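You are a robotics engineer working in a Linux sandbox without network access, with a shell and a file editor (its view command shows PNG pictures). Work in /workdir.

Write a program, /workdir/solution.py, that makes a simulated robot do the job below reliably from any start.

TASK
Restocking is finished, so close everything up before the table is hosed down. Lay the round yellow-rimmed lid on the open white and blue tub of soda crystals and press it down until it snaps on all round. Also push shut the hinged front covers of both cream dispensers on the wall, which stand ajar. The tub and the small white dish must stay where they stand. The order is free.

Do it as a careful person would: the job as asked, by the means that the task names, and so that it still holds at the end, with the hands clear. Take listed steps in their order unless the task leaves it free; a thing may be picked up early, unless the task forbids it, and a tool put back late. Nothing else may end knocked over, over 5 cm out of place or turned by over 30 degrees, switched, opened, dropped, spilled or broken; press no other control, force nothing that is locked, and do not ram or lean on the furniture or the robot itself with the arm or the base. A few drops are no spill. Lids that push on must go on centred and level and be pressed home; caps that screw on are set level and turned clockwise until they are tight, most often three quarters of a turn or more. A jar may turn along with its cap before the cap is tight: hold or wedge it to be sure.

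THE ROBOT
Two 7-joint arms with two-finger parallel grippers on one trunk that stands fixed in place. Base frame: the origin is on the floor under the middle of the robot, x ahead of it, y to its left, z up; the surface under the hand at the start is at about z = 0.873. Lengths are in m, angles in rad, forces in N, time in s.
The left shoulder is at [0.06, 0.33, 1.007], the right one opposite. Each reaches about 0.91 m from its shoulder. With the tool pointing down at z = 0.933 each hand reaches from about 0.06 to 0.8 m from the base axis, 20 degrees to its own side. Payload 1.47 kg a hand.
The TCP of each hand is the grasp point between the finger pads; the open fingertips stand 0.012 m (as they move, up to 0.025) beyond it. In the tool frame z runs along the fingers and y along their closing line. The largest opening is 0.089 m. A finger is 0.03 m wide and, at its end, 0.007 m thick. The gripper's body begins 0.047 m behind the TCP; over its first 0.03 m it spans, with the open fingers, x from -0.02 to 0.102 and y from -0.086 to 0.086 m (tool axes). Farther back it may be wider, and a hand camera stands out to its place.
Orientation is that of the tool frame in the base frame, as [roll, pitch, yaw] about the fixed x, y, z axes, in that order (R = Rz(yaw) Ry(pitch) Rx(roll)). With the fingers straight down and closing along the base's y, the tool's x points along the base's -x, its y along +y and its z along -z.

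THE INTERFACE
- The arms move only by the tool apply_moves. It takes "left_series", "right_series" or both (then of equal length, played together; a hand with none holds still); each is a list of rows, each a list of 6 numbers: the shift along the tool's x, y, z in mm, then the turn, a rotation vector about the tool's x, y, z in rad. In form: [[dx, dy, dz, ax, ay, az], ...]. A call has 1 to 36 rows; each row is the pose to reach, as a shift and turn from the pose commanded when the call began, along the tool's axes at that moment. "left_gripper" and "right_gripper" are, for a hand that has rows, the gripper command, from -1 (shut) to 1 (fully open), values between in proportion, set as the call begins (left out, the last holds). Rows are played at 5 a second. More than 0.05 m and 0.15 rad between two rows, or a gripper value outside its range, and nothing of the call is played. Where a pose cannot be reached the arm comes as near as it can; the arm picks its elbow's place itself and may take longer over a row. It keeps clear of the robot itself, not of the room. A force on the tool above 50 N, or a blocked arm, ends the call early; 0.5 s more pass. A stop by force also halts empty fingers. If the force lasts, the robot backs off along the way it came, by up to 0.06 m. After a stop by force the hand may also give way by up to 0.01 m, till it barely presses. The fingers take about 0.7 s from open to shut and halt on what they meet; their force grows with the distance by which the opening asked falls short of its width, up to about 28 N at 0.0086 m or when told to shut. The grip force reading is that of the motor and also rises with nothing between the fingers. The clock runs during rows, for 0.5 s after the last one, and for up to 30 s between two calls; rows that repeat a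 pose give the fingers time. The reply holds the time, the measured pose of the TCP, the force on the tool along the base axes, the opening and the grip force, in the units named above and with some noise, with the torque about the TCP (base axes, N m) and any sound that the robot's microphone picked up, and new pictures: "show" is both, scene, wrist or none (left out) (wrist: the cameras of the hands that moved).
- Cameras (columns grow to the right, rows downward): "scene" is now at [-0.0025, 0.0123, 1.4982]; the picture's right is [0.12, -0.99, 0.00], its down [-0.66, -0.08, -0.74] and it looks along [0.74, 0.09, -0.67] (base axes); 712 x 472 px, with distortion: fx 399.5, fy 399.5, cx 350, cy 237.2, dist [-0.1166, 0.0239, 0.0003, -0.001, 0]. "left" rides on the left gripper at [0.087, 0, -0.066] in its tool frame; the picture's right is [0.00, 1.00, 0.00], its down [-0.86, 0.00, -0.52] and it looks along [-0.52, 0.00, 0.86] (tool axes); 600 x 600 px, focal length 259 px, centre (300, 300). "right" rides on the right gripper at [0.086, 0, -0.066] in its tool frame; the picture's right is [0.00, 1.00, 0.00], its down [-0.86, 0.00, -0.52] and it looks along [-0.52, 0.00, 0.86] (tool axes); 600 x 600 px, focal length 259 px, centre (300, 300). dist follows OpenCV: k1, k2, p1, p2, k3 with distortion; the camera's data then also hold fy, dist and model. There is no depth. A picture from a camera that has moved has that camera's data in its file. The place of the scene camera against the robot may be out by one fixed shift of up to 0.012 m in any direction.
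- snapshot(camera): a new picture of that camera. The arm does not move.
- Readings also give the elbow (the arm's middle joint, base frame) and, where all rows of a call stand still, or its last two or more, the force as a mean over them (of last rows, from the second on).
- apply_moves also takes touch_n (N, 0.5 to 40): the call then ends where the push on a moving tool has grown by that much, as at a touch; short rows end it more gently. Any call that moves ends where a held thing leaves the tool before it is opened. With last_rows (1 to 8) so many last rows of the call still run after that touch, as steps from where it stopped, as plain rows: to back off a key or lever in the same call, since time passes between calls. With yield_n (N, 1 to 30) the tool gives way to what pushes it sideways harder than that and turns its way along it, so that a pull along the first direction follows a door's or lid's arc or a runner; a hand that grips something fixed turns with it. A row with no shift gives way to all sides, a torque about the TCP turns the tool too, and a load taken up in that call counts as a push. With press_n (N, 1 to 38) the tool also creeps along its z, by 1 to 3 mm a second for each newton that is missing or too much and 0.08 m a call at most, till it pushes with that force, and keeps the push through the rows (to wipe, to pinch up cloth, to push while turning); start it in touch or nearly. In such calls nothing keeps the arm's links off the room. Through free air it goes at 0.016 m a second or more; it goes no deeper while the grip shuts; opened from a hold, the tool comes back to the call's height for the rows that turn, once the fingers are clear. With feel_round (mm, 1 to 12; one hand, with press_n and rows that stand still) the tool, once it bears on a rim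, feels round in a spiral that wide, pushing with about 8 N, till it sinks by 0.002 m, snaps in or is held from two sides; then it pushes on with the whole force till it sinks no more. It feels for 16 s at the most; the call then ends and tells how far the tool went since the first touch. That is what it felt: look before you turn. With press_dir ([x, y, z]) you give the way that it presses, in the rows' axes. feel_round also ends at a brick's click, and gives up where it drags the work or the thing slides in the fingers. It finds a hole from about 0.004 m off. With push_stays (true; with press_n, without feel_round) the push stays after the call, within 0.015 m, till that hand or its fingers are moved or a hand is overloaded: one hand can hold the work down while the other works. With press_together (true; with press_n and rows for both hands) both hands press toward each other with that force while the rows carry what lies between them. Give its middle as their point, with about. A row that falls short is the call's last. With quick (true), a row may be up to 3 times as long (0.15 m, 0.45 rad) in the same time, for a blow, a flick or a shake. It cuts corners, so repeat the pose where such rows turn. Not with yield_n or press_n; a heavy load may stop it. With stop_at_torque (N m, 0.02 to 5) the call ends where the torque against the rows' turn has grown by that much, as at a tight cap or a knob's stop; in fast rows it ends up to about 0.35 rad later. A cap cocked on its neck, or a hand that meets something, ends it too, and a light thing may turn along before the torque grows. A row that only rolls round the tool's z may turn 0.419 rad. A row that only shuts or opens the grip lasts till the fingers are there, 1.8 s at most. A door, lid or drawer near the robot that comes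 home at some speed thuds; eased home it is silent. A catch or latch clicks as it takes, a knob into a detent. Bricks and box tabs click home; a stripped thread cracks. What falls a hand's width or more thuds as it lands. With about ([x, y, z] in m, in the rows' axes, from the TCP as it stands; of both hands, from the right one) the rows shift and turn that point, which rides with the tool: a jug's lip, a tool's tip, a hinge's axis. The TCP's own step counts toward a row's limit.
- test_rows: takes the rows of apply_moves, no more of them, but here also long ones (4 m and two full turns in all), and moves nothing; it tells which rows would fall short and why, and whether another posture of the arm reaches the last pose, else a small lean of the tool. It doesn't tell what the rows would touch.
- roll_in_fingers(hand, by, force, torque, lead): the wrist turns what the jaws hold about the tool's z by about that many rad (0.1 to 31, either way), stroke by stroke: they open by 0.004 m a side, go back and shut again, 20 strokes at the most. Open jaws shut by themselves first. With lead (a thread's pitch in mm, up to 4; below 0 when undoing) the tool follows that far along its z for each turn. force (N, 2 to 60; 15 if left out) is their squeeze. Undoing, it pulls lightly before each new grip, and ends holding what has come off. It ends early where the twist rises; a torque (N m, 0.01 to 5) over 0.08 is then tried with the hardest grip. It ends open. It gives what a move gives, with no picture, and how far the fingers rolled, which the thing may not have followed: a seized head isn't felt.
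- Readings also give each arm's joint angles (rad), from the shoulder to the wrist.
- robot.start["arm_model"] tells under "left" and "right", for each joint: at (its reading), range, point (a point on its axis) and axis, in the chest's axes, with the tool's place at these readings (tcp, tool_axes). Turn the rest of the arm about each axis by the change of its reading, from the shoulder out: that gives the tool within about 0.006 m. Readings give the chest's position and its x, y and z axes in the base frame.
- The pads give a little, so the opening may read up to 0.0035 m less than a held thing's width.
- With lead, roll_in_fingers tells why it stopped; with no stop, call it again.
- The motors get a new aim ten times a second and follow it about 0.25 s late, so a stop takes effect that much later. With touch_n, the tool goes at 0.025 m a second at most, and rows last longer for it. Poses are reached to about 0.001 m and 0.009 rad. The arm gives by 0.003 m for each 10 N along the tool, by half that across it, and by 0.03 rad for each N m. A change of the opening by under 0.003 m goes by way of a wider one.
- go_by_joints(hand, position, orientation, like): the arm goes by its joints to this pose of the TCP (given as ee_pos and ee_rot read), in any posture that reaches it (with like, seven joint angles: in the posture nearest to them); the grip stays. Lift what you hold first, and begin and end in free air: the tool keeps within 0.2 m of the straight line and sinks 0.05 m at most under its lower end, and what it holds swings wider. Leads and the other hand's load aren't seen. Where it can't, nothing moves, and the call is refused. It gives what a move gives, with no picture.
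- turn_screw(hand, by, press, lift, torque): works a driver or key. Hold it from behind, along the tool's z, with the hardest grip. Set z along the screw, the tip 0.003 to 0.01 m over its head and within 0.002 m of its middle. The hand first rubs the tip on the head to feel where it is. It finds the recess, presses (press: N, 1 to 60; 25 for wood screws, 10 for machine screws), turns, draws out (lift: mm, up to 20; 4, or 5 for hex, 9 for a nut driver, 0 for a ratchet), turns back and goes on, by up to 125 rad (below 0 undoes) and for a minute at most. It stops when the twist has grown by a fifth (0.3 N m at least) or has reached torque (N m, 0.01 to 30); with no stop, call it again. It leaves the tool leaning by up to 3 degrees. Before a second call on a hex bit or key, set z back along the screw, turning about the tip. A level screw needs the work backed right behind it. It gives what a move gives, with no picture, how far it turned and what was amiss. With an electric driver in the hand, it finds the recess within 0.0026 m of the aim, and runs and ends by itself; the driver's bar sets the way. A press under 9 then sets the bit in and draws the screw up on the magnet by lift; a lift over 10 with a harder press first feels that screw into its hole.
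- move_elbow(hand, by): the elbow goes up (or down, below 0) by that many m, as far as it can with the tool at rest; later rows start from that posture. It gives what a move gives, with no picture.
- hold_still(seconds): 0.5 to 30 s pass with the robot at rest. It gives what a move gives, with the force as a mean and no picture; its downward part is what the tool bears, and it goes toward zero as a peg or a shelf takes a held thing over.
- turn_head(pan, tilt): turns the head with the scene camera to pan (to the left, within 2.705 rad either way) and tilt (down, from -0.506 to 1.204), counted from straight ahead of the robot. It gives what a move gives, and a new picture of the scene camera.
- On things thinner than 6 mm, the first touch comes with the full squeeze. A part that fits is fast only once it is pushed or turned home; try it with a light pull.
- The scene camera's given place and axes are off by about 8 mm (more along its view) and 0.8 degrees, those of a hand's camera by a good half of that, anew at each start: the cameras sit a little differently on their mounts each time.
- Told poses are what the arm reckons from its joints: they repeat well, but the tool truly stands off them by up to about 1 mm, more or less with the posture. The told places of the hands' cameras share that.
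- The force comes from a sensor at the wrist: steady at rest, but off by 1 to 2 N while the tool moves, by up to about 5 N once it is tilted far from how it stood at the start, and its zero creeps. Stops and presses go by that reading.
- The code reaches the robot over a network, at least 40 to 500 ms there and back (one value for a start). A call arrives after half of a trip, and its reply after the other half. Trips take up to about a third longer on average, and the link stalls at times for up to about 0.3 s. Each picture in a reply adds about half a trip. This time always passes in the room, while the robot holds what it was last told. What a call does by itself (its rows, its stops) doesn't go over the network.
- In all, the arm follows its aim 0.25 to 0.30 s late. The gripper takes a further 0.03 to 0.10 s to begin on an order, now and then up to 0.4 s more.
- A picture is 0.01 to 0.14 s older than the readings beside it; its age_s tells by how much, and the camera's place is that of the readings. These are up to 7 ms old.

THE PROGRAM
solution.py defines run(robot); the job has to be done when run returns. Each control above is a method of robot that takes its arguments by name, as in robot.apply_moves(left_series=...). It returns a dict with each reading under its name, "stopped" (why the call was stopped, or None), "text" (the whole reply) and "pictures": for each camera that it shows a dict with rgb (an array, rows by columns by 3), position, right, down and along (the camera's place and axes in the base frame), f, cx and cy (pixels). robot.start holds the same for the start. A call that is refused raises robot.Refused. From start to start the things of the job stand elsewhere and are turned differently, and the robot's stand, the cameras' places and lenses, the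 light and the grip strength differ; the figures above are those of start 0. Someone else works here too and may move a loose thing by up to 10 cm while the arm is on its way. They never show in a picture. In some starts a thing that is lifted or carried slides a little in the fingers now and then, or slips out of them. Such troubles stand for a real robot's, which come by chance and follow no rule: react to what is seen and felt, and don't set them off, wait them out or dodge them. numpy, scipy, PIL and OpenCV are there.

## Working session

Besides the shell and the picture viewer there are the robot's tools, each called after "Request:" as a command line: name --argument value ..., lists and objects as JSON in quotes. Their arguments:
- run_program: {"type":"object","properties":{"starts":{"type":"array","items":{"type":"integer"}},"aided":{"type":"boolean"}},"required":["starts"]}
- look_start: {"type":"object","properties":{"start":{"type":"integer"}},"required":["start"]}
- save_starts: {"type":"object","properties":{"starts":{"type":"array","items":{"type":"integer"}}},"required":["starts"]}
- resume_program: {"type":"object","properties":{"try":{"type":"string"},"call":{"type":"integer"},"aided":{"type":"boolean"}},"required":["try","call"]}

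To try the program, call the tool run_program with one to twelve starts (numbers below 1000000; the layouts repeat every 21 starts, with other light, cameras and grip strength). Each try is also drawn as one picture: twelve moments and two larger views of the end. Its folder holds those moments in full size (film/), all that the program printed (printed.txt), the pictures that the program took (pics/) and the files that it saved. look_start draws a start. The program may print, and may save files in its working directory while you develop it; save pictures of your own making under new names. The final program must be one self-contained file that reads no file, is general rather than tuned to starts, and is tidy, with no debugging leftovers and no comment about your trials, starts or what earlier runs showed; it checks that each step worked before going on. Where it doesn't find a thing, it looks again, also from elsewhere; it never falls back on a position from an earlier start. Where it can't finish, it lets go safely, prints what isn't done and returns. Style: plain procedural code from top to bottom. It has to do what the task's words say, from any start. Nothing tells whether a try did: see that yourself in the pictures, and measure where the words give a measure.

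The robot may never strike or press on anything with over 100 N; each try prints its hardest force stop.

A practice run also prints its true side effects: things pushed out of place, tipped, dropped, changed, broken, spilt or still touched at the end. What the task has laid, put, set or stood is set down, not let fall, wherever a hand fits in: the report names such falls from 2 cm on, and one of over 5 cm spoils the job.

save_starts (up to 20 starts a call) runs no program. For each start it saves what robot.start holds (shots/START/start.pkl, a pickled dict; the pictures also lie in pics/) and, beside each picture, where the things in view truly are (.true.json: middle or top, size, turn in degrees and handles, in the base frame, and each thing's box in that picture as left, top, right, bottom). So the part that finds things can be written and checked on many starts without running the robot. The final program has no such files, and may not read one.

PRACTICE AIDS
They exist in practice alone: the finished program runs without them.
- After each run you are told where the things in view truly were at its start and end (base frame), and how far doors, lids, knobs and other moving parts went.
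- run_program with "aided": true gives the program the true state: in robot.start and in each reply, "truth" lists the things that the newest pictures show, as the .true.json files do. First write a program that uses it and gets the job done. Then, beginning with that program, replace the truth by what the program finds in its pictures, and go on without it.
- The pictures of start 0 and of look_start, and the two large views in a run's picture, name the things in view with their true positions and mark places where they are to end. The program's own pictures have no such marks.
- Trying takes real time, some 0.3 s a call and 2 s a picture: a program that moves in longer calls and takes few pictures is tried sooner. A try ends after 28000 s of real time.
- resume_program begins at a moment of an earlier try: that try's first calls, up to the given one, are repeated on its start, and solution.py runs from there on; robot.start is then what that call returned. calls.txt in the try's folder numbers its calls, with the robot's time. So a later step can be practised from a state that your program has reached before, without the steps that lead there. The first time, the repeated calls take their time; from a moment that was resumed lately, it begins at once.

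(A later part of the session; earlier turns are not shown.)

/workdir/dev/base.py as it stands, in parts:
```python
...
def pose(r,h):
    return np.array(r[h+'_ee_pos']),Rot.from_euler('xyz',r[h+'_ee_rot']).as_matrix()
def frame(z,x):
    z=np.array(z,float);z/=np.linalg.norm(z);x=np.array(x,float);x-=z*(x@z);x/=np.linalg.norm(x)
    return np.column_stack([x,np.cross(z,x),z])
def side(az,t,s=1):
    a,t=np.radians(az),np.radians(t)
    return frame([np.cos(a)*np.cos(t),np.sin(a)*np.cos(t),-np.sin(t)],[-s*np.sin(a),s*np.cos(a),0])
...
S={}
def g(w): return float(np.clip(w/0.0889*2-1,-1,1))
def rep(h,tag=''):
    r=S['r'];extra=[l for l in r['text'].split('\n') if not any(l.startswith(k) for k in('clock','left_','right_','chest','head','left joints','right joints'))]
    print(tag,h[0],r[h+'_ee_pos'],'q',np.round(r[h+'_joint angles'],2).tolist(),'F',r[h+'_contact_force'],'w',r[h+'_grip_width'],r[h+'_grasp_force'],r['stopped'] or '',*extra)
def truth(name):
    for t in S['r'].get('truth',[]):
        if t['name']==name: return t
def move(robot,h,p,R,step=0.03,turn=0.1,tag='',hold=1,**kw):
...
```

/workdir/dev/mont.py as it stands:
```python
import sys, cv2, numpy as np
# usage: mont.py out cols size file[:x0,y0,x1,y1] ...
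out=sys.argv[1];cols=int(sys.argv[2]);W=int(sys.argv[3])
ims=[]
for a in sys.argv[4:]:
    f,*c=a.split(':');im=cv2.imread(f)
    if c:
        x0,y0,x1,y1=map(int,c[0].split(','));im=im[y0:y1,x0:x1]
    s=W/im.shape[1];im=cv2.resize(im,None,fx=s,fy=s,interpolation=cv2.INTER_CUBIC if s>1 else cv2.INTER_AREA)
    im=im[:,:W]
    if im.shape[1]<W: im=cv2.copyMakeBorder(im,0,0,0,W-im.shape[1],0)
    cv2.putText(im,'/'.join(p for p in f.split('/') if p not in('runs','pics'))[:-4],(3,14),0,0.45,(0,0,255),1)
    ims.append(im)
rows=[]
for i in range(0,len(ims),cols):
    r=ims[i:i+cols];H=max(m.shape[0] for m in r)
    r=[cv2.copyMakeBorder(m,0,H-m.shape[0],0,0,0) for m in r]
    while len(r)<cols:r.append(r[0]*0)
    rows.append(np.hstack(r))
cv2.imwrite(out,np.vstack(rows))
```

```bash
cd /workdir; cut -c1-260 runs/004_start0/printed.txt | head -24; ls runs/004_start0/pics; python3 dev/mont.py dev/a.png 2 700 runs/004_start0/pics/016_scene.png runs/004_start0/pics/016_right.png
```

```text
 r [0.4196, -0.1003, 1.1002] q [0.44, -0.17, 0.12, 1.84, 0.02, 1.47, -2.59] F [0.0, 0.2, 0.3] w 0.0889 0.1 
25 0.03 r [0.4209, -0.0494, 0.9593] q [1.78, -1.01, -1.36, 2.73, 0.32, 0.06, -3.07] F [1.9, -0.9, 0.7] w 0.0304 0.1 
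touch r [0.4201, -0.0498, 0.9132] q [1.87, -1.12, -1.65, 2.74, -0.26, -0.02, -2.75] F [1.7, -1.3, 1.4] w 0.0304 0.0 stopped in row 26 (right hand): the force on the tool changed by as much as was asked; the commanded pose now lies on the row's line, as far alo
   height 0.040200000000000014 [-0.09, 0.15, 0.25]
25 0.02 r [0.4194, -0.0502, 0.9601] q [1.78, -1.09, -1.48, 2.74, -0.24, 0.06, -2.65] F [1.8, -1.1, 0.5] w 0.0203 0.1 
touch r [0.4206, -0.0503, 0.9107] q [1.87, -1.12, -1.67, 2.74, -0.29, -0.04, -2.74] F [1.8, -1.4, 1.5] w 0.0203 0.1 stopped in row 27 (right hand): the force on the tool changed by as much as was asked; the commanded pose now lies on the row's line, as far alo
   height 0.037699999999999956 [-0.08, 0.16, 0.28]
25 0.009 r [0.4197, -0.0497, 0.9598] q [1.78, -1.09, -1.49, 2.73, -0.26, 0.06, -2.62] F [1.9, -1.4, 0.7] w 0.0088 0.0 
touch r [0.4201, -0.0502, 0.9071] q [1.88, -1.13, -1.69, 2.74, -0.32, -0.03, -2.73] F [1.5, -1.0, 1.1] w 0.0088 0.2 stopped in row 29 (right hand): the force on the tool changed by as much as was asked; the commanded pose now lies on the row's line, as far alo
   height 0.03410000000000002 [-0.06, 0.13, 0.24]
15 0.03 r [0.4197, -0.0504, 0.9603] q [1.8, -1.31, -1.62, 2.75, -0.35, -0.0, -2.74] F [1.8, -1.6, 0.9] w 0.0296 0.0 
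touch r [0.4206, -0.0502, 0.9244] q [1.84, -1.36, -1.77, 2.74, -0.52, -0.03, -2.71] F [2.2, -1.3, 1.0] w 0.0296 0.0 stopped in row 19 (right hand): the force on the tool changed by as much as was asked; the commanded pose now lies on the row's line, as far alo
   height 0.0514 [-0.07, 0.11, 0.36]
15 0.02 r [0.4198, -0.0496, 0.96] q [1.81, -1.32, -1.66, 2.74, -0.49, 0.0, -2.63] F [2.0, -1.5, 0.8] w 0.0195 0.1 
touch r [0.4205, -0.0496, 0.9366] q [1.83, -1.35, -1.74, 2.74, -0.54, -0.03, -2.68] F [2.3, -1.6, 0.7] w 0.0195 0.2 stopped in row 23 (right hand): the arm was blocked (forearm on something outside); the commanded pose is now the measured one the right forearm
   height 0.06359999999999999 [-0.05, 0.11, 0.35]
15 0.009 r [0.4201, -0.0497, 0.9596] q [1.81, -1.32, -1.66, 2.74, -0.51, 0.0, -2.62] F [2.3, -1.6, 0.8] w 0.0091 0.0  hardest press of base, trunk or arm so far: 56 N stops so far: 1
touch r [0.4208, -0.0499, 0.9254] q [1.84, -1.37, -1.78, 2.73, -0.56, -0.04, -2.7] F [1.3, -1.8, 3.0] w 0.0091 0.0 stopped in row 23 (right hand): the arm was blocked (forearm on something outside); the commanded pose is now the measured one the right forearm 
   height 0.0524 [-0.24, 0.14, 0.28]
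5 0.009 r [0.4225, -0.0521, 0.9486] q [1.81, -1.48, -1.78, 2.74, -0.58, -0.02, -2.73] F [2.2, -1.9, 0.7] w 0.0091 0.0 stopped in row 3 (right hand): the arm was blocked; the commanded pose is now the measured one the right forearm leant on something, up to 29 
touch r [0.4218, -0.0518, 0.9493] q [1.81, -1.48, -1.78, 2.74, -0.59, -0.03, -2.73] F [1.4, -1.7, 1.8] w 0.0091 0.0 stopped in row 4 (right hand): the arm was blocked (forearm on something outside); the commanded pose is now the measured one the right forearm 
   height 0.07630000000000003 [-0.17, 0.08, 0.29]
 r [0.4212, -0.0507, 0.9596] q [1.8, -1.23, -1.6, 2.73, -0.5, 0.04, -2.53] F [2.0, -1.6, 0.5] w 0.0091 0.2  the right forearm leant on something, up to 13 N hardest press of base, trunk or arm so far: 56 N stops so far: 4
 r [0.4202, -0.0994, 1.1005] q [1.83, -0.39, -1.02, 1.83, -0.33, 1.53, -2.29] F [-0.1, -0.1, -0.3] w 0.0 21.8  hardest press of base, trunk or arm so far: 56 N stops so far: 4
000_left.json
000_left.png
000_right.json
000_right.png
000_scene.json
000_scene.png
023_right.json
023_right.png
023_scene.json
023_scene.png[ WARN:0@0.009] global loadsave.cpp:275 findDecoder imread_('runs/004_start0/pics/016_scene.png'): can't open/read file: check file path/integrity
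Traceback (most recent call last):
  File "/workdir/dev/mont.py", line 9, in <module>
    s=W/im.shape[1];im=cv2.resize(im,None,fx=s,fy=s,interpolation=cv2.INTER_CUBIC if s>1 else cv2.INTER_AREA)
        ^^^^^^^^
AttributeError: 'NoneType' object has no attribute 'shape'
```

View /workdir/dev/a.png

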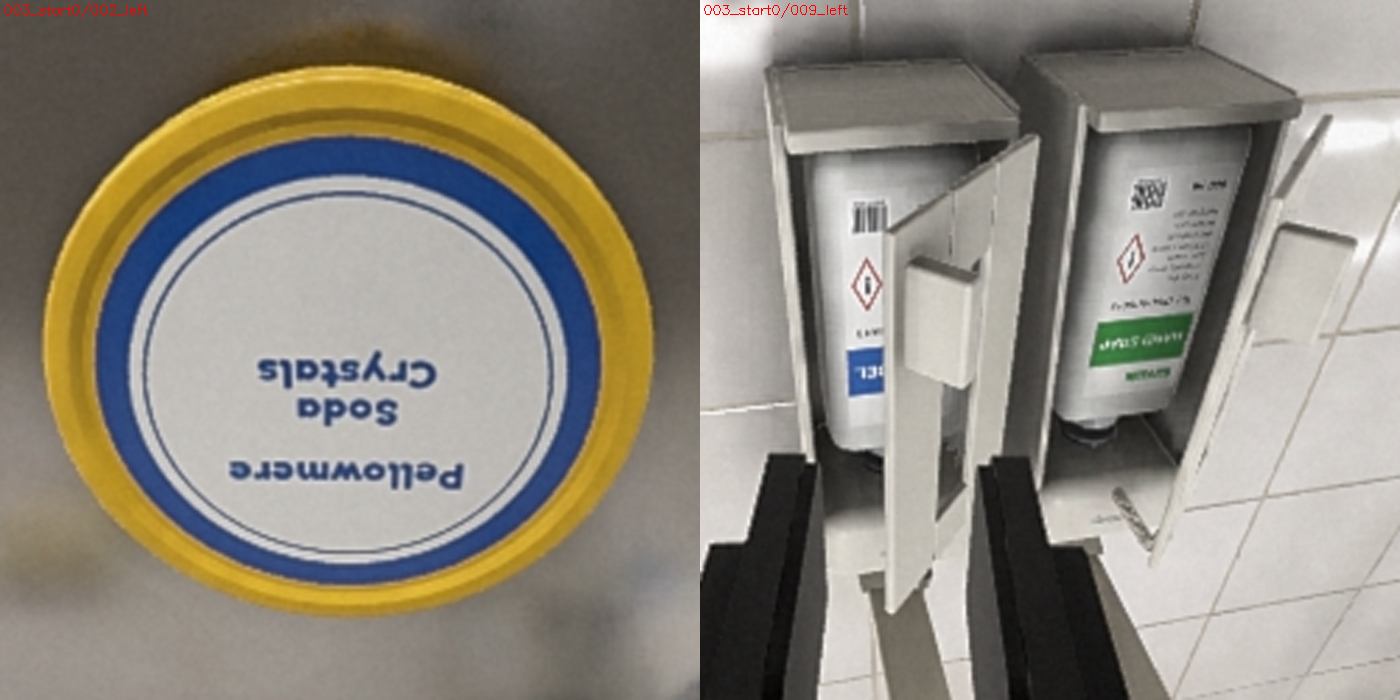

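```bash
cd /workdir; cat > dev/kin.py <<'E'
import numpy as np, pickle
from scipy.spatial.transform import Rotation as Rot
np.set_printoptions(precision=3,suppress=True,linewidth=200)
def rodrigues(a,t):
    K=np.array([[0,-a[2],a[1]],[a[2],0,-a[0]],[-a[1],a[0],0]])
    return np.eye(3)+np.sin(t)*K+(1-np.cos(t))*K@K
def model(start,h):
    m=start['arm_model'][h]
    c=np.array(start['chest position'])
    A=np.array(m['axis']);A/=np.linalg.norm(A,axis=1)[:,None]
    return dict(P=np.array(m['point'])+c,A=A,q=np.array(m['at']),tcp=np.array(m['tcp'])+c,R=np.array(m['tool_axes']).T,lim=np.array(m['range']))
def fk(m,q):
    R=np.eye(3);t=np.zeros(3);P=np.zeros((7,3));A=np.zeros((7,3))
    for i in range(7):
        P[i]=R@m['P'][i]+t;A[i]=R@m['A'][i]
        Ri=rodrigues(m['A'][i],q[i]-m['q'][i])
        t=R@(m['P'][i]-Ri@m['P'][i])+t;R=R@Ri
    return R@m['tcp']+t,R@m['R'],P,A
def jac(p,P,A): return np.vstack([np.cross(A,p-P).T,A.T])
def ik(m,q,p,R,n=30,wr=0.3):
    q=np.array(q,float);W=np.array([1,1,1,wr,wr,wr])
    for _ in range(n):
        p0,R0,P,A=fk(m,q)
        e=np.r_[p-p0,Rot.from_matrix(R@R0.T).as_rotvec()]*W
        if np.linalg.norm(e)<1e-4: return q,True
        J=jac(p0,P,A)*W[:,None]
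        dq=J.T@np.linalg.solve(J@J.T+1e-4*np.eye(6),e)
        q=np.clip(q+dq*min(1,0.5/np.abs(dq).max()),m['lim'][:,0],m['lim'][:,1])
    return q,False
def follow(m,q,p,R):
    p0,R0,_,_=fk(m,q);rv=Rot.from_matrix(R0.T@R).as_rotvec()
    n=int(max(1,np.linalg.norm(p-p0)/0.01,np.linalg.norm(rv)/0.03))
    for k in range(1,n+1):
        q,ok=ik(m,q,p0+(p-p0)*k/n,R0@Rot.from_rotvec(rv*k/n).as_matrix())
    return q,ok
E
cat > dev/t1.py <<'E'
import sys;sys.path.insert(0,'dev')
from kin import *; from base import frame,side,D
st=pickle.load(open('shots/0/start.pkl','rb'));m=model(st,'right')
for q in ([1.83,-1.35,-1.74,2.74,-0.54,-0.03,-2.68],[1.84,-1.37,-1.78,2.73,-0.56,-0.04,-2.7],[1.84,-1.36,-1.77,2.74,-0.52,-0.03,-2.71],[1.81,-1.48,-1.78,2.74,-0.58,-0.02,-2.73],[1.87,-1.12,-1.65,2.74,-0.26,-0.02,-2.75]):
    p,R,P,A=fk(m,q);print(p,'elbow',P[3],'bend',P[4]-A[4]*0.3425,'wrist',P[4],A[3],A[5])
q=m['q']
for p,R in[([0.42,-0.1,1.1],D),([0.42,-0.05,0.96],side(80,25)),([0.42,-0.05,0.913],side(80,25))]:
    q,ok=follow(m,q,np.array(p),R);print(q,ok)
m=model(st,'left');q=m['q']
for p,R in[([0.37,0.15,1.0],D),([0.37,0.15,1.1],D),([0.571,0.32,1.1],D),([0.571,0.32,1.03],D),([0.5,0.32,1.15],D),([0.68,0.33,1.17],frame([1,0,0.1],[0,0,-1]))]:
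    q,ok=follow(m,q,np.array(p),R);print(q,ok)
E
python3 dev/t1.py;  python3 dev/mont.py dev/a.png 2 700 runs/004_start0/pics/023_scene.png runs/004_start0/pics/023_right.png; cat runs/004_start0/calls.txt | tr '\n' ';'
```

```text
[ 0.4204 -0.0501  0.938 ] elbow [ 0.1836 -0.5949  1.0625] bend [ 0.2598 -0.6081  1.0574] wrist [ 0.3098 -0.2817  0.9663] [0.1074 0.2518 0.9618] [-0.4136  0.3029  0.8586]
[ 0.4237 -0.0517  0.9276] elbow [ 0.1862 -0.5952  1.0547] bend [ 0.262  -0.6089  1.0464] wrist [ 0.311  -0.2822  0.9559] [0.1483 0.2433 0.9585] [-0.3943  0.2997  0.8687]
[ 0.4177 -0.0492  0.926 ] elbow [ 0.1862 -0.5946  1.0581] bend [ 0.2622 -0.6074  1.0506] wrist [ 0.3082 -0.2807  0.9587] [0.1362 0.2503 0.9585] [-0.3696  0.2994  0.8796]
[ 0.4198 -0.0503  0.9469] elbow [ 0.1791 -0.6022  1.0226] bend [ 0.2543 -0.6164  1.0106] wrist [ 0.3078 -0.2828  0.9543] [0.1807 0.1354 0.9742] [-0.3811  0.2129  0.8997]
[ 0.4188 -0.049   0.9139] elbow [ 0.1881 -0.5683  1.1309] bend [ 0.2648 -0.5758  1.139 ] wrist [ 0.31   -0.2697  0.9921] [-0.0525  0.4383  0.8973] [-0.3053  0.4483  0.8401]
[ 0.4342 -0.1695  0.1198  1.8411  0.0203  1.4689 -2.5912] True
[ 1.7707 -1.0102 -1.3624  2.7284  0.3068  0.0663 -3.0543] True
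[ 1.8699 -1.0902 -1.5659  2.7458  0.1303 -0.0304 -3.0543] True
[ 1.0939 -0.4551 -0.4861  2.329  -0.2197  1.2287 -2.4161] True
[ 1.1098 -0.4521 -0.4439  2.0445 -0.1891  1.5114 -2.4247] True
[ 0.3503  0.133  -0.3645  1.5085  0.0473  1.5087 -3.0543] False
[ 0.0177  0.1107  0.0023  1.7266 -0.0003  1.3042 -3.0543] False
[ 0.2162 -0.0919 -0.1793  1.6144 -0.0164  1.6176 -3.0543] False
[ 0.3068  0.1931 -0.3387  2.2708 -0.0234 -0.9836 -3.0543] False
1 2.7 s apply_moves;2 5.9 s apply_moves;3 11.6 s apply_moves;4 12.8 s apply_moves;5 18.9 s apply_moves;6 20.1 s apply_moves;7 26.4 s apply_moves;8 27.6 s apply_moves;9 32.0 s apply_moves;10 33.2 s apply_moves;11 39.1 s apply_moves;12 40.1 s apply_moves;13 45.1 s apply_moves;14 46.2 s apply_moves;15 47.5 s apply_moves;16 48.6 s apply_moves;17 52.1 s apply_moves;18 53.9 s apply_moves;19 61.3 s apply_moves;20 62.7 s apply_moves;21 65.3 s apply_moves;22 68.6 s apply_moves;23 69.6 s apply_moves;
```

View /workdir/dev/a.png

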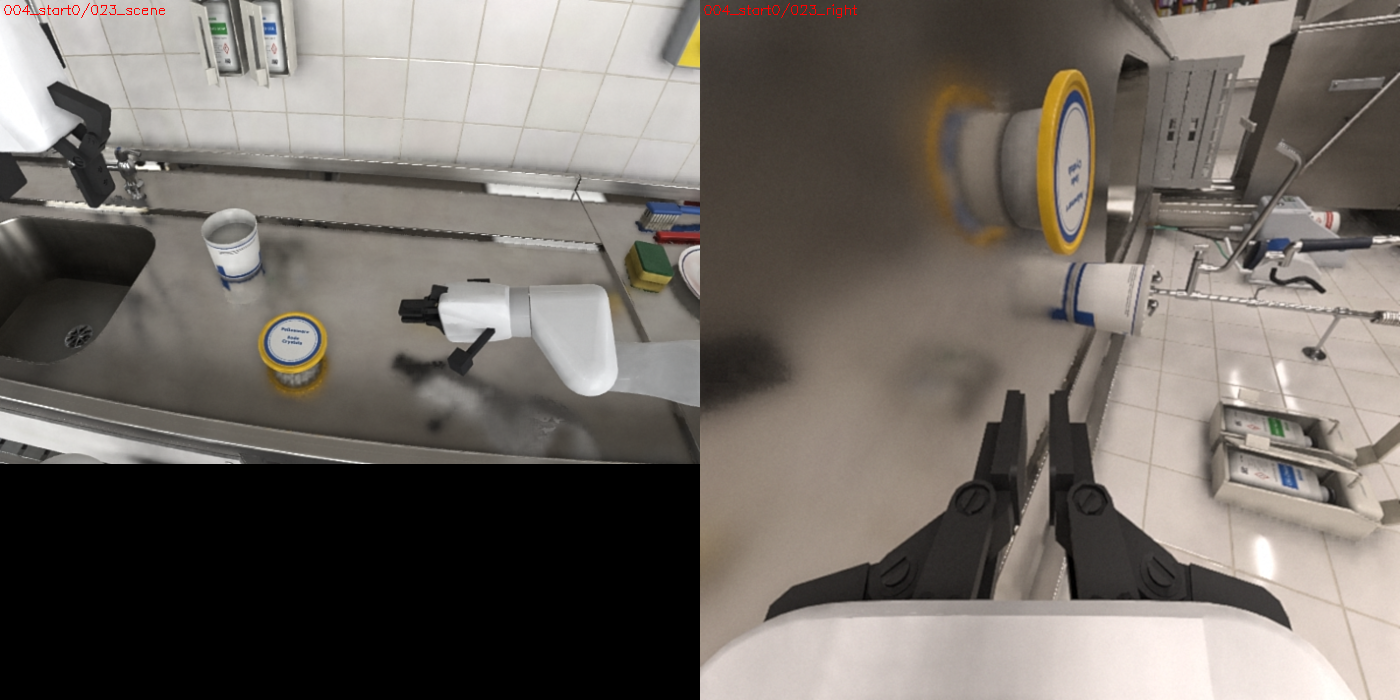

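```bash
cd /workdir; python3 - <<'E'
s=open('dev/base.py').read()
s=s.replace("""    print(tag,h[0],r[h+'_ee_pos'],'q',np.round(r[h+'_joint angles'],2).tolist(),'F',r[h+'_contact_force'],'w',r[h+'_grip_width'],r[h+'_grasp_force'],r['stopped'] or '',*extra)""",
"""    extra=[e[:110] for e in extra if not e.startswith(('hardest','stops so'))]
    print(tag,h[0],r[h+'_ee_pos'],'q',np.round(r[h+'_joint angles'],2).tolist(),'F',r[h+'_contact_force'],'w',r[h+'_grip_width'],r[h+'_grasp_force'],*extra)""")
s+='''
def tipoff(w):
    a=np.arcsin(np.clip((w/2+0.026-0.035)/0.055,-1,1))
    return 0.0591+0.055*np.cos(a)+0.061-0.15-0.0004
def tr(*names):
    for n in names:
        t=truth(n)
        if t: print('    T',n,t['centre'],'tilt',t.get('tilt'),t.get('foot_top_z'),t.get('now',''),{k:v for k,v in t.items() if k not in('name','centre','tilt','foot_top_z','now','size','handles','moves','axis','pivot','shut_open','box')})
def rows_to(h,p,R,n):
    p0,R0=pose(S['r'],h)
    dp=R0.T@(np.array(p)-p0);rv=Rot.from_matrix(R0.T@R).as_rotvec()
    return [[float(v) for v in (*(dp*1000*k/n),*(rv*k/n))] for k in range(1,n+1)]
def move2(robot,L,Rr,n,tag='',**kw):
    a=rows_to('left',*L,n);b=rows_to('right',*Rr,n)
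    S['r']=robot.apply_moves(left_series=a+[a[-1]],right_series=b+[b[-1]],**kw)
    rep('left',tag);rep('right',tag)
def shift2(robot,d,n,tag='',**kw):
    pl,Rl=pose(S['r'],'left');pr,Rr=pose(S['r'],'right')
    move2(robot,(pl+d,Rl),(pr+d,Rr),n,tag,**kw)
'''
open('dev/base.py','w').write(s)
E
cat dev/base.py > solution.py; cat >> solution.py <<'E'
def run(robot):
    S['r']=robot.start
    lid=np.array([0.37,0.15,0.9135]);tub=np.array([0.571,0.32,0.98])
    a=np.radians(70);u=np.array([np.cos(a),np.sin(a),0]);up=np.array([0,0,1.])
    w=0.04;t=np.radians(45)
    RR=frame(u*np.sin(t)-up*np.cos(t),up);RL=frame(-up,u)
    rr=np.sqrt(0.059**2-(w/2)**2)
    def poses(c,gap):
        pr=c-u*(rr+gap)-RR[:,2]*tipoff(w)-RR[:,0]*0.015
        pl=c+u*(rr+gap+0.015)+up*(tipoff(w)-0.008)
        return (pl,RL),(pr,RR)
    L,R=poses(lid+up*0.12,0.02)
    S['r']=robot.go_by_joints(hand='right',position=R[0].tolist(),orientation=Rot.from_matrix(R[1]).as_euler('xyz').tolist(),like=[0.9,0.3,0,1.5,0,1,0]);rep('right')
    S['r']=robot.go_by_joints(hand='left',position=L[0].tolist(),orientation=Rot.from_matrix(L[1]).as_euler('xyz').tolist(),like=[0.3,-0.3,0,2,0,1.3,-1.5]);rep('left')
    move2(robot,*poses(lid,0.008),8,'down',left_gripper=g(w),right_gripper=g(w),show='both');tr('lid')
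    move2(robot,*poses(lid,0.001),4,'near')
    def about(): 
        p,R=pose(S['r'],'right');return (R.T@((RR[:,2]*tipoff(w)+RR[:,0]*0.015+u*rr))).tolist()
    kw=dict(press_n=8,press_together=True)
    shift2(robot,0*up,5,'press',about=about(),show='scene',**kw);tr('lid')
    shift2(robot,0.1*up,10,'lift',about=about(),show='both',**kw);tr('lid')
    c=np.array(truth('lid')['centre'])
    shift2(robot,(tub-c)*[1,1,0],20,'carry',about=about(),show='both',**kw);tr('lid','soda crystals tub')
    c=np.array(truth('lid')['centre'])
    shift2(robot,(tub+up*0.01-c),6,'low',about=about(),show='scene',**kw);tr('lid','soda crystals tub')
    c=np.array(truth('lid')['centre'])
    shift2(robot,(tub-up*0.000-c),6,'seat',about=about(),show='both',**kw);tr('lid','soda crystals tub')
    pl,_=pose(S['r'],'left');pr,_=pose(S['r'],'right')
    move2(robot,(pl+u*0.015,RL),(pr-u*0.015,RR),4,'open',show='scene');tr('lid','soda crystals tub')
    move2(robot,(pl+u*0.015+up*0.08,RL),(pr-u*0.2+up*0.1,RR),8,'away',show='scene');tr('lid','soda crystals tub')
    move(robot,'left',tub+up*0.04,RL,grip=-1)
    move(robot,'left',tub+up*0.01,RL,step=0.002,touch_n=3,show='scene');tr('lid','soda crystals tub')
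    for f in(8,15,22,30,38):
        S['r']=robot.apply_moves(left_series=[[0]*6]*6,press_n=f,show='scene');rep('left',f'press{f}');tr('lid')
    move(robot,'left',tub+up*0.1,RL,show='both');tr('lid','soda crystals tub')
E
```

```text
(no output)
```

Request:
run_program --starts '[0]' --aided true

```text
start 0: the program ran to its end; ended at 44 s after 19 calls; force stops 0; side effects: none; picture: runs/005_start0/film.png
truly, at the start (base frame, m): sanitiser dispenser cover middle [0.825, 0.302, 1.247], turned to 45.0 degrees (shut 0.0, open 110.0); soda crystals tub middle [0.571, 0.32, 0.927], turned 66.0 degrees; soap dispenser cover middle [0.825, 0.412, 1.247], turned to 45.0 degrees (shut 0.0, open 110.0); lid middle [0.37, 0.15, 0.914], turned -90.0 degrees
truly, at the end (base frame, m): sanitiser dispenser cover middle [0.825, 0.302, 1.247], turned to 45.0 degrees (shut 0.0, open 110.0); soda crystals tub middle [0.571, 0.32, 0.927], turned 66.0 degrees; soap dispenser cover middle [0.825, 0.412, 1.247], turned to 45.0 degrees (shut 0.0, open 110.0); lid middle [0.421, 0.189, 0.903], turned -99.0 degrees; ramekin middle [0.37, 0.15, 0.894], turned -90.0 degrees; hand gel bottle middle [0.903, 0.292, 1.259], turned -90.0 degrees; hand soap bottle middle [0.903, 0.402, 1.259], turned -90.0 degrees; cold supply tap middle [0.803, 0.695, 0.988], turned to 0.0 degrees (shut 0.0, open 90.0)
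truly, parts that move: sanitiser dispenser cover turns from 0 (shut) to 110 (open) degrees: 45 at the start, 45 to 45 on the way, 45 at the end; soap dispenser cover turns from 0 (shut) to 110 (open) degrees: 45 at the start, 45 to 45 on the way, 45 at the end; cold supply tap turns from 0 (shut) to 90 (open) degrees: 0 at the start, 0 to 0 on the way, 0 at the end; spout tap turns from 0 (shut) to 90 (open) degrees: 0 at the start, 0 to 0 on the way, 0 at the end; swing spout turns from -50 (shut) to 50 (open) degrees: 0 at the start, 0 to 0 on the way, 0 at the end; spray trigger turns from 0 (shut) to 22 (open) degrees: -0 at the start, -0 to -0 on the way, -0 at the end
: 66.0}
open l [0.6602, 0.425, 1.0694] q [-2.67, -0.91, 1.69, 0.99, 0.94, 1.84, 0.66] F [-0.2, 0.2, 0.1] w 0.0403 0.1
open r [0.596, 0.3048, 1.049] q [0.76, 0.9, 0.13, 0.82, 0.29, 0.72, -0.56] F [1.1, -0.7, 0.6] w 0.0395 0.1
    T lid [0.421, 0.189, 0.903] tilt 26 [0.862, 0.943]  {'yaw': -99.0}
    T soda crystals tub [0.571, 0.32, 0.927] tilt 0 [0.873, 0.98]  {'yaw': 66.0}
away l [0.6587, 0.4238, 1.1353] q [-3.03, -0.89, 1.84, 0.45, 1.03, 2.06, 0.84] F [-0.4, 0.0, 0.6] w 0.0403 0.1 left hand out of reach, approached as far as the arm can: row 7 (row 7: joint 1 at its end (1 is at the should
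away r [0.5413, 0.153, 1.136] q [0.51, 0.23, 0.23, 1.58, 0.5, 0.68, -0.8] F [0.8, -0.9, 0.4] w 0.0395 0.1 left hand out of reach, approached as far as the arm can: row 7 (row 7: joint 1 at its end (1 is at the should
    T lid [0.421, 0.189, 0.903] tilt 26 [0.862, 0.943]  {'yaw': -99.0}
    T soda crystals tub [0.571, 0.32, 0.927] tilt 0 [0.873, 0.98]  {'yaw': 66.0}
 l [0.5713, 0.3199, 1.0199] q [-1.98, -0.97, 1.36, 1.68, 0.94, 1.69, 0.61] F [0.0, 0.1, 0.4] w 0.0 20.4
 l [0.5707, 0.3206, 0.9903] q [-1.96, -1.01, 1.38, 1.74, 0.98, 1.64, 0.58] F [0.1, 0.0, 0.0] w 0.0 19.9
    T lid [0.421, 0.189, 0.903] tilt 26 [0.862, 0.943]  {'yaw': -99.0}
    T soda crystals tub [0.571, 0.32, 0.927] tilt 0 [0.873, 0.98]  {'yaw': 66.0}
press8 l [0.571, 0.3203, 0.9693] q [-1.95, -1.03, 1.4, 1.79, 1.0, 1.6, 0.57] F [0.1, 0.2, 0.5] w 0.0 19.6
    T lid [0.421, 0.189, 0.903] tilt 26 [0.862, 0.943]  {'yaw': -99.0}
press15 l [0.5718, 0.3206, 0.9417] q [-1.94, -1.05, 1.44, 1.84, 1.04, 1.54, 0.56] F [-0.7, -0.9, 13.6] w 0.0 21.7
    T lid [0.421, 0.189, 0.903] tilt 26 [0.862, 0.943]  {'yaw': -99.0}
press22 l [0.572, 0.3208, 0.9416] q [-1.94, -1.06, 1.44, 1.84, 1.04, 1.53, 0.56] F [-4.0, -1.4, 22.2] w 0.0 21.8
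    T lid [0.421, 0.189, 0.903] tilt 26 [0.862, 0.943]  {'yaw': -99.0}
press30 l [0.5723, 0.321, 0.9415] q [-1.94, -1.06, 1.44, 1.84, 1.04, 1.53, 0.56] F [-3.2, -2.4, 28.7] w 0.0 21.9
    T lid [0.421, 0.189, 0.903] tilt 26 [0.862, 0.943]  {'yaw': -99.0}
press38 l [0.5724, 0.3213, 0.9416] q [-1.94, -1.06, 1.45, 1.84, 1.04, 1.53, 0.56] F [-6.1, -3.3, 36.9] w 0.0 22.1
    T lid [0.421, 0.189, 0.903] tilt 26 [0.862, 0.943]  {'yaw': -99.0}
 l [0.5707, 0.3213, 1.0579] q [-2.02, -0.9, 1.35, 1.57, 0.89, 1.76, 0.64] F [-0.1, 0.1, -0.2] w 0.0 21.1
    T lid [0.421, 0.189, 0.903] tilt 26 [0.862, 0.943]  {'yaw': -99.0}
    T soda crystals tub [0.571, 0.32, 0.927] tilt 0 [0.873, 0.98]  {'yaw': 66.0}
```

```bash
cd /workdir; cut -c1-300 runs/005_start0/printed.txt | head -26; ls runs/005_start0/pics | grep png | tr '\n' ' '
```

```text
 r [0.3346, 0.0527, 1.0395] q [0.59, -0.46, 0.33, 2.54, 0.95, 0.42, -1.05] F [0.9, -0.7, 0.6] w 0.0889 0.1
 l [0.4016, 0.2354, 1.0484] q [-1.4, -1.23, 0.89, 2.12, 0.89, 1.91, 0.61] F [0.3, -0.1, 0.2] w 0.0889 0.0
down l [0.3965, 0.2239, 0.9295] q [-1.28, -1.4, 1.1, 2.39, 1.1, 1.75, 0.6] F [0.1, 0.1, 0.0] w 0.0403 0.0
down r [0.3382, 0.0642, 0.9193] q [0.79, -0.12, 0.25, 2.5, 1.71, 0.16, -1.82] F [1.0, -1.0, 0.8] w 0.0403 0.0
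    T lid [0.37, 0.15, 0.914] tilt 0 [0.909, 0.918]  {'yaw': -90.0}
near l [0.3947, 0.2168, 0.9293] q [-1.27, -1.4, 1.1, 2.39, 1.11, 1.75, 0.62] F [0.0, 0.3, 0.0] w 0.0403 0.1
near r [0.3419, 0.0716, 0.9201] q [0.79, -0.09, 0.26, 2.47, 1.73, 0.14, -1.84] F [1.2, -0.7, 0.5] w 0.0403 0.1
press l [0.3932, 0.2153, 0.9298] q [-1.26, -1.41, 1.1, 2.4, 1.1, 1.75, 0.62] F [3.0, 7.9, 0.4] w 0.0403 0.6
press r [0.3432, 0.0731, 0.9199] q [0.79, -0.09, 0.26, 2.47, 1.72, 0.15, -1.84] F [-2.3, -8.4, 2.8] w 0.0408 1.8
    T lid [0.37, 0.15, 0.914] tilt 0 [0.909, 0.919]  {'yaw': -89.0}
lift l [0.394, 0.2155, 1.0288] q [-1.3, -1.24, 0.92, 2.18, 0.9, 1.86, 0.66] F [1.9, 7.4, 0.1] w 0.0403 0.9
lift r [0.3429, 0.0733, 1.0195] q [0.64, -0.34, 0.32, 2.5, 0.97, 0.32, -1.06] F [-0.7, -8.0, 0.6] w 0.04 0.9
    T lid [0.37, 0.151, 1.013] tilt 0 [1.008, 1.019]  {'yaw': -89.0}
carry l [0.5813, 0.3488, 1.027] q [-2.08, -0.9, 1.43, 1.61, 0.9, 1.68, 0.6] F [3.3, 4.8, 0.4] w 0.0403 0.1
carry r [0.5564, 0.2821, 1.0245] q [0.73, 0.66, 0.18, 1.3, 0.37, 0.46, -0.67] F [-2.4, -5.7, 0.2] w 0.0395 0.0
    T lid [0.421, 0.189, 0.903] tilt 26 [0.862, 0.943]  {'yaw': -99.0}
    T soda crystals tub [0.571, 0.32, 0.927] tilt 0 [0.873, 0.98]  {'yaw': 66.0}
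low l [0.6311, 0.3911, 1.0568] q [-2.4, -0.88, 1.58, 1.27, 0.9, 1.76, 0.63] F [-0.2, -0.2, 0.0] w 0.0403 0.1 right hand out of reach, approached as far as the arm can: row 2 (row 2: the arm is stretched; short by 0.009 
low r [0.5998, 0.3183, 1.0467] q [0.78, 1.04, 0.11, 0.57, 0.26, 0.82, -0.52] F [1.3, -0.9, 0.1] w 0.0395 0.0 right hand out of reach, approached as far as the arm can: row 2 (row 2: the arm is stretched; short by 0.009 
    T lid [0.421, 0.189, 0.903] tilt 26 [0.862, 0.943]  {'yaw': -99.0}
    T soda crystals tub [0.571, 0.32, 0.927] tilt 0 [0.873, 0.98]  {'yaw': 66.0}
seat l [0.6555, 0.4097, 1.0695] q [-2.6, -0.9, 1.67, 1.04, 0.93, 1.83, 0.67] F [0.2, -0.3, 0.2] w 0.0403 0.0 right hand out of reach, approached as far as the arm can: row 1 (row 1: the arm is stretched; short by 0.034 
seat r [0.601, 0.3193, 1.0494] q [0.79, 1.08, 0.11, 0.5, 0.25, 0.85, -0.51] F [1.3, -1.0, 0.4] w 0.0395 0.1 right hand out of reach, approached as far as the arm can: row 1 (row 1: the arm is stretched; short by 0.034 
    T lid [0.421, 0.189, 0.903] tilt 26 [0.862, 0.943]  {'yaw': -99.0}
    T soda crystals tub [0.571, 0.32, 0.927] tilt 0 [0.873, 0.98]  {'yaw': 66.0}
open l [0.6602, 0.425, 1.0694] q [-2.67, -0.91, 1.69, 0.99, 0.94, 1.84, 0.66] F [-0.2, 0.2, 0.1] w 0.0403 0.1
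000_left.png 000_right.png 000_scene.png 004_left.png 004_right.png 004_scene.png 006_scene.png 007_left.png 007_right.png 007_scene.png 008_left.png 008_right.png 008_scene.png 009_scene.png 010_left.png 010_right.png 010_scene.png 011_scene.png 012_scene.png 014_scene.png 015_scene.png 016_scene.png 017_scene.png 018_scene.png 019_scene.png 020_left.png 020_scene.png 
```

```bash
cd /workdir; P=runs/005_start0/pics; python3 dev/mont.py dev/a.png 3 500 $P/006_scene.png:130,130,480,440 $P/007_scene.png:130,130,480,440 $P/008_scene.png:130,130,480,440 $P/007_right.png $P/007_left.png $P/020_left.png
```

```text
(no output)
```

View /workdir/dev/a.png

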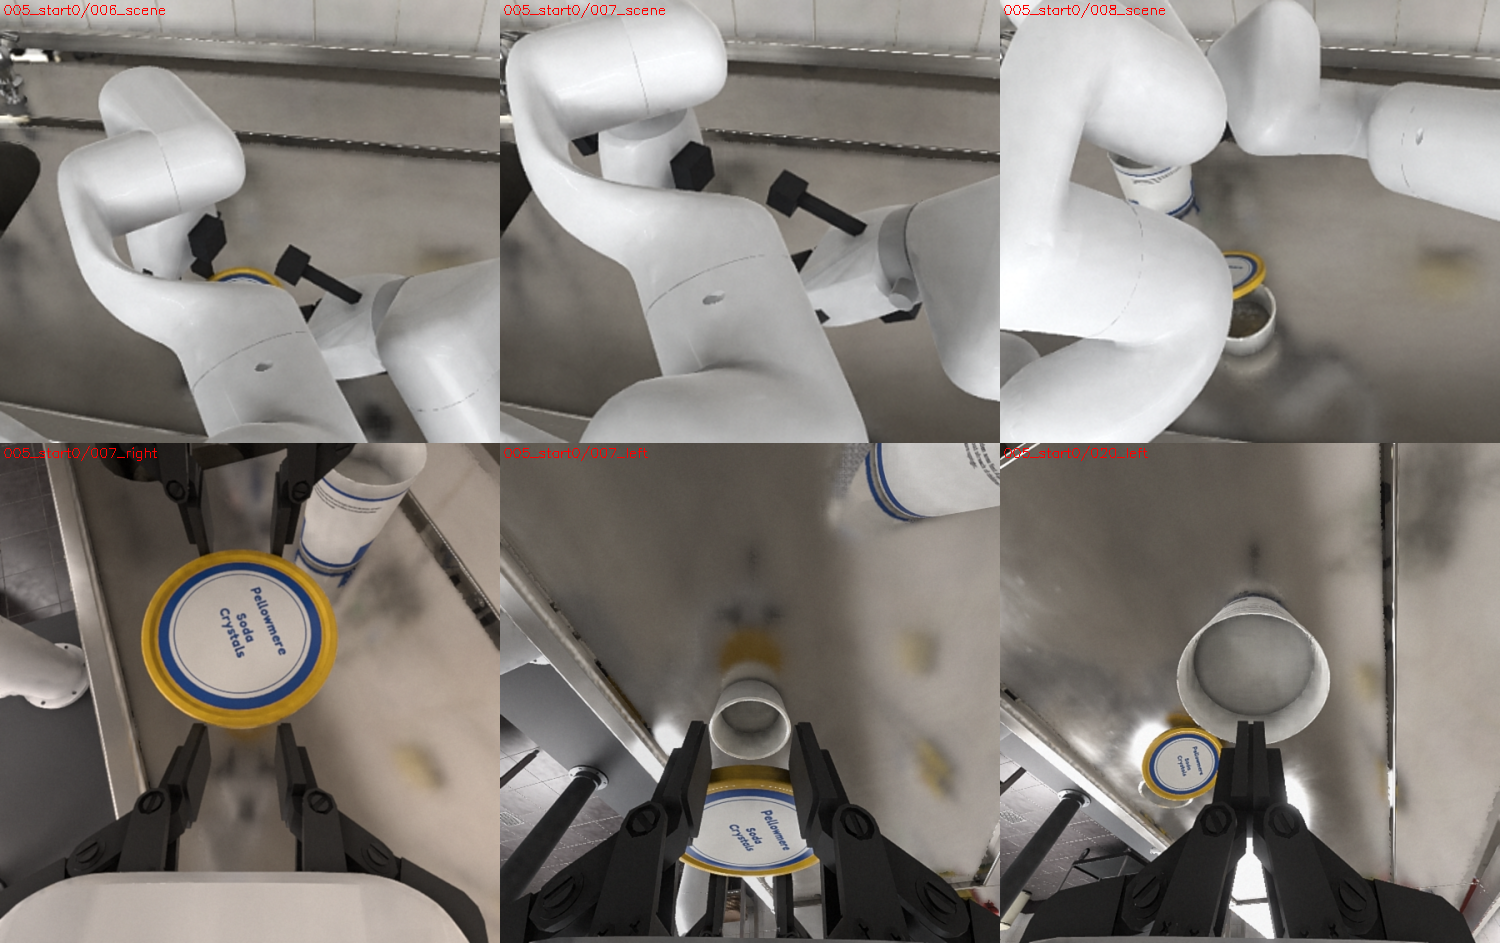

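```bash
cd /workdir; cat > dev/t2.py <<'E'
import sys;sys.path.insert(0,'dev')
from kin import *; from base import frame,side,D
st=pickle.load(open('shots/0/start.pkl','rb'))
def low(m,q):
    p,R,P,A=fk(m,q);s=1 if m['P'][0,1]<0 else -1
    f=A[4]*s
    pts=[(P[3],0.07),(P[4]-f*0.3425,0.06),(P[4]-f*0.17,0.05),(P[4]-A[5]*0.055,0.045),(P[4]-f*0.08-A[5]*0.055,0.04),(P[4],0.05),(p-R[:,2]*0.24,0.045)]
    return min(c[2]-r for c,r in pts)-0.873,P[3]
rng=np.random.default_rng(0)
def sols(m,p,R,n=40):
    out=[]
    for i in range(n):
        q0=rng.uniform([-1,-1.2,-1.5,0.5,-3,-1,-3],[2,1.2,1.5,2.8,3,2,3])
        q,ok=ik(m,q0,p,R,40)
        if ok:
            mar=np.min(np.minimum(q-m['lim'][:,0],m['lim'][:,1]-q))
            c,e=low(m,q)
            if mar>0.2 and abs(q[2])<1.5: out.append((c,q,e))
    return sorted(out,key=lambda o:-o[0])
m=model(st,'right')
for name,c,t in[('lid',[0.37,0.15,0.9135],22),('lid',[0.37,-0.35,0.9135],22),('tub',[0.57,0.43,0.99],8),('tub',[0.4,-0.16,0.99],8)]:
  for az in(0,30,60,90,120):
    for s in(1,-1):
        R=side(az,t,s);u=np.array([np.cos(np.radians(az)),np.sin(np.radians(az)),0])
        p=np.array(c)-u*0.059-R[:,2]*0.016
        o=sols(m,p,R)
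        if o: print(name,c,az,s,len(o),round(o[0][0],3),o[0][1].round(2),o[0][2].round(2))
E
python3 dev/t2.py
```

```text
lid [0.37, 0.15, 0.9135] 0 1 10 0.091 [ 1.84  0.34 -0.37  2.1  -1.28  1.15  0.78] [ 0.04 -0.19  1.27]
lid [0.37, 0.15, 0.9135] 0 -1 7 0.091 [ 0.61  0.56  1.04  2.09 -1.63  1.64 -2.32] [ 0.18 -0.19  1.24]
lid [0.37, 0.15, 0.9135] 30 1 10 0.091 [ 0.83 -0.01  0.45  2.51 -2.04  0.79  0.97] [ 0.07 -0.28  1.3 ]
lid [0.37, 0.15, 0.9135] 30 -1 8 0.091 [-0.06 -0.02  1.34  2.51 -2.03  0.78 -2.17] [ 0.07 -0.28  1.3 ]
lid [0.37, 0.15, 0.9135] 60 1 6 0.019 [ 1.22  0.29 -0.32  2.76 -0.17 -1.1  -1.46] [ 0.12 -0.21  1.27]
lid [0.37, 0.15, 0.9135] 60 -1 10 0.091 [-0.38 -0.59  1.43  2.62  2.77  0.67 -0.74] [-0.07 -0.22  1.26]
lid [0.37, 0.15, 0.9135] 90 1 11 0.091 [ 1.77  0.1  -1.14  2.47  1.9   0.96  2.25] [ 0.1  -0.27  1.3 ]
lid [0.37, 0.15, 0.9135] 90 -1 13 0.091 [ 1.58  0.07 -0.94  2.47  1.89  0.94 -0.9 ] [ 0.1  -0.28  1.3 ]
lid [0.37, 0.15, 0.9135] 120 1 11 0.091 [ 1.3   0.64 -1.    1.97  1.6   1.75  2.31] [ 0.16 -0.15  1.22]
lid [0.37, 0.15, 0.9135] 120 -1 15 0.091 [ 1.19  0.56 -0.85  1.97  1.52  1.66 -0.83] [ 0.17 -0.17  1.24]
lid [0.37, -0.35, 0.9135] 30 1 1 0.019 [-2.07  0.25  0.6   2.93 -2.04 -1.06 -1.49] [ 0.03 -0.44  1.28]
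lid [0.37, -0.35, 0.9135] 30 -1 2 0.091 [ 0.37 -1.39 -1.44  2.78  2.79 -0.57 -2.73] [-0.19 -0.48  1.07]
lid [0.37, -0.35, 0.9135] 60 1 9 0.091 [-0.81 -0.13 -0.24  2.65  0.91  1.52  2.12] [ 0.06 -0.35  1.3 ]
lid [0.37, -0.35, 0.9135] 60 -1 12 0.091 [ 0.11 -0.34 -1.15  2.67  0.76  1.32 -0.87] [-0.01 -0.39  1.29]
lid [0.37, -0.35, 0.9135] 90 1 5 0.091 [ 0.3   0.67 -1.28  2.11  0.96  2.16  1.71] [ 0.26 -0.32  1.23]
lid [0.37, -0.35, 0.9135] 90 -1 8 0.091 [-1.17  0.25  0.37  2.19  0.65  1.69 -1.04] [ 0.12 -0.43  1.28]
lid [0.37, -0.35, 0.9135] 120 1 11 0.091 [ 0.08  0.7  -0.83  1.7   0.7   2.2   1.66] [ 0.28 -0.35  1.21]
lid [0.37, -0.35, 0.9135] 120 -1 14 0.091 [-0.24  0.56 -0.4   1.72  0.58  2.06 -1.31] [ 0.25 -0.4   1.23]
tub [0.57, 0.43, 0.99] 30 1 8 0.108 [ 1.05  0.94  0.11  1.07 -2.01  0.68  0.53] [ 0.19 -0.1   1.14]
tub [0.57, 0.43, 0.99] 30 -1 9 0.108 [ 1.08  0.93  0.05  1.07 -1.98  0.65 -2.6 ] [ 0.18 -0.09  1.14]
tub [0.57, 0.43, 0.99] 60 1 12 0.108 [ 1.4   0.98 -0.69  1.15  2.77  0.38  2.47] [ 0.14 -0.07  1.14]
tub [0.57, 0.43, 0.99] 60 -1 13 0.108 [ 1.24  0.91 -0.41  1.12  2.78  0.32 -0.92] [ 0.16 -0.09  1.15]
tub [0.57, 0.43, 0.99] 90 1 6 0.088 [0.75 1.04 0.08 0.91 1.7  0.76 2.74] [ 0.26 -0.14  1.11]
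tub [0.57, 0.43, 0.99] 90 -1 12 0.088 [ 0.76  1.04  0.06  0.91  1.71  0.76 -0.4 ] [ 0.26 -0.13  1.11]
tub [0.4, -0.16, 0.99] 0 1 2 0.084 [-0.1  -1.56  1.25  2.81 -2.63 -0.31  2.33] [-0.23 -0.25  1.03]
tub [0.4, -0.16, 0.99] 0 -1 1 0.014 [-0.17 -1.82  1.1   2.93 -2.05 -0.48 -1.51] [-0.22 -0.24  0.96]
tub [0.4, -0.16, 0.99] 60 1 3 0.029 [-0.93  0.2   0.34  2.85 -1.67 -1.37 -1.46] [ 0.14 -0.41  1.28]
tub [0.4, -0.16, 0.99] 60 -1 2 0.068 [ 1.16 -1.6  -1.33  2.67  2.69 -0.44 -2.48] [-0.01 -0.62  1.01]
tub [0.4, -0.16, 0.99] 90 1 11 0.108 [ 1.02 -0.15 -1.44  2.47  1.07  1.62  2.25] [ 0.09 -0.39  1.3 ]
tub [0.4, -0.16, 0.99] 90 -1 18 0.108 [ 0.97 -0.1  -1.39  2.47  1.09  1.66 -0.91] [ 0.09 -0.38  1.3 ]
tub [0.4, -0.16, 0.99] 120 1 8 0.108 [ 0.63  0.76 -1.15  1.82  1.18  2.49  1.93] [ 0.26 -0.24  1.2 ]
tub [0.4, -0.16, 0.99] 120 -1 9 0.108 [-0.8   0.48  0.62  1.91  0.76  1.86 -0.81] [ 0.2  -0.43  1.25]
```

```bash
cd /workdir; cat >> dev/base.py <<'E'
up=np.array([0,0,1.])
def dirv(az): return np.array([np.cos(np.radians(az)),np.sin(np.radians(az)),0])
def goj(robot,h,p,R,like,tag=''):
    S['r']=robot.go_by_joints(hand=h,position=[float(v) for v in p],orientation=Rot.from_matrix(R).as_euler('xyz').tolist(),like=[float(v) for v in like]);rep(h,tag)
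def inhand(h):
    p,R=pose(S['r'],h);t=truth('lid')
    if t: print('    in hand',R.T@(np.array(t['centre'])-p),'tilt',t['tilt'],t['centre'])
E
cat dev/base.py > solution.py; cat >> solution.py <<'E'
def run(robot):
    S['r']=robot.start
    lid=np.array([0.37,0.15,0.9135]);tub=np.array([0.571,0.32,0.98])
    az=90;t=22;w=0.022;d=0.010;u=dirv(az);R=side(az,t,-1)
    n=R[:,1]*np.sign(R[2,1])
    edge=lid-u*0.059-up*0.0045
    p=edge+R[:,2]*(d-tipoff(w))+n*(w/2-0.0035)
    move(robot,'left',[0.35,0.45,1.2],D)
    goj(robot,'right',p-u*0.04+up*0.1,R,[1.58,0.07,-0.94,2.47,1.89,0.94,-0.9])
    move(robot,'right',p-u*0.03,R,grip=g(w),step=0.015)
    move(robot,'right',p,R,step=0.005,show='both');tr('lid')
    move(robot,'right',p,R,grip=-1,hold=3,show='both');inhand('right')
    R2=side(az,10,-1)
    move(robot,'right',p+up*0.03,R2,step=0.004,show='both');inhand('right')
    move(robot,'right',p+up*0.11,side(az,0,-1),step=0.01,show='both');inhand('right')
    p0,R0=pose(S['r'],'right');off=R0.T@(np.array(truth('lid')['centre'])-p0)
    R3=side(az,8,-1)
    move(robot,'right',tub+up*0.04-R3@off,R3,step=0.015,show='both');inhand('right')
E
```

```text
(no output)
```

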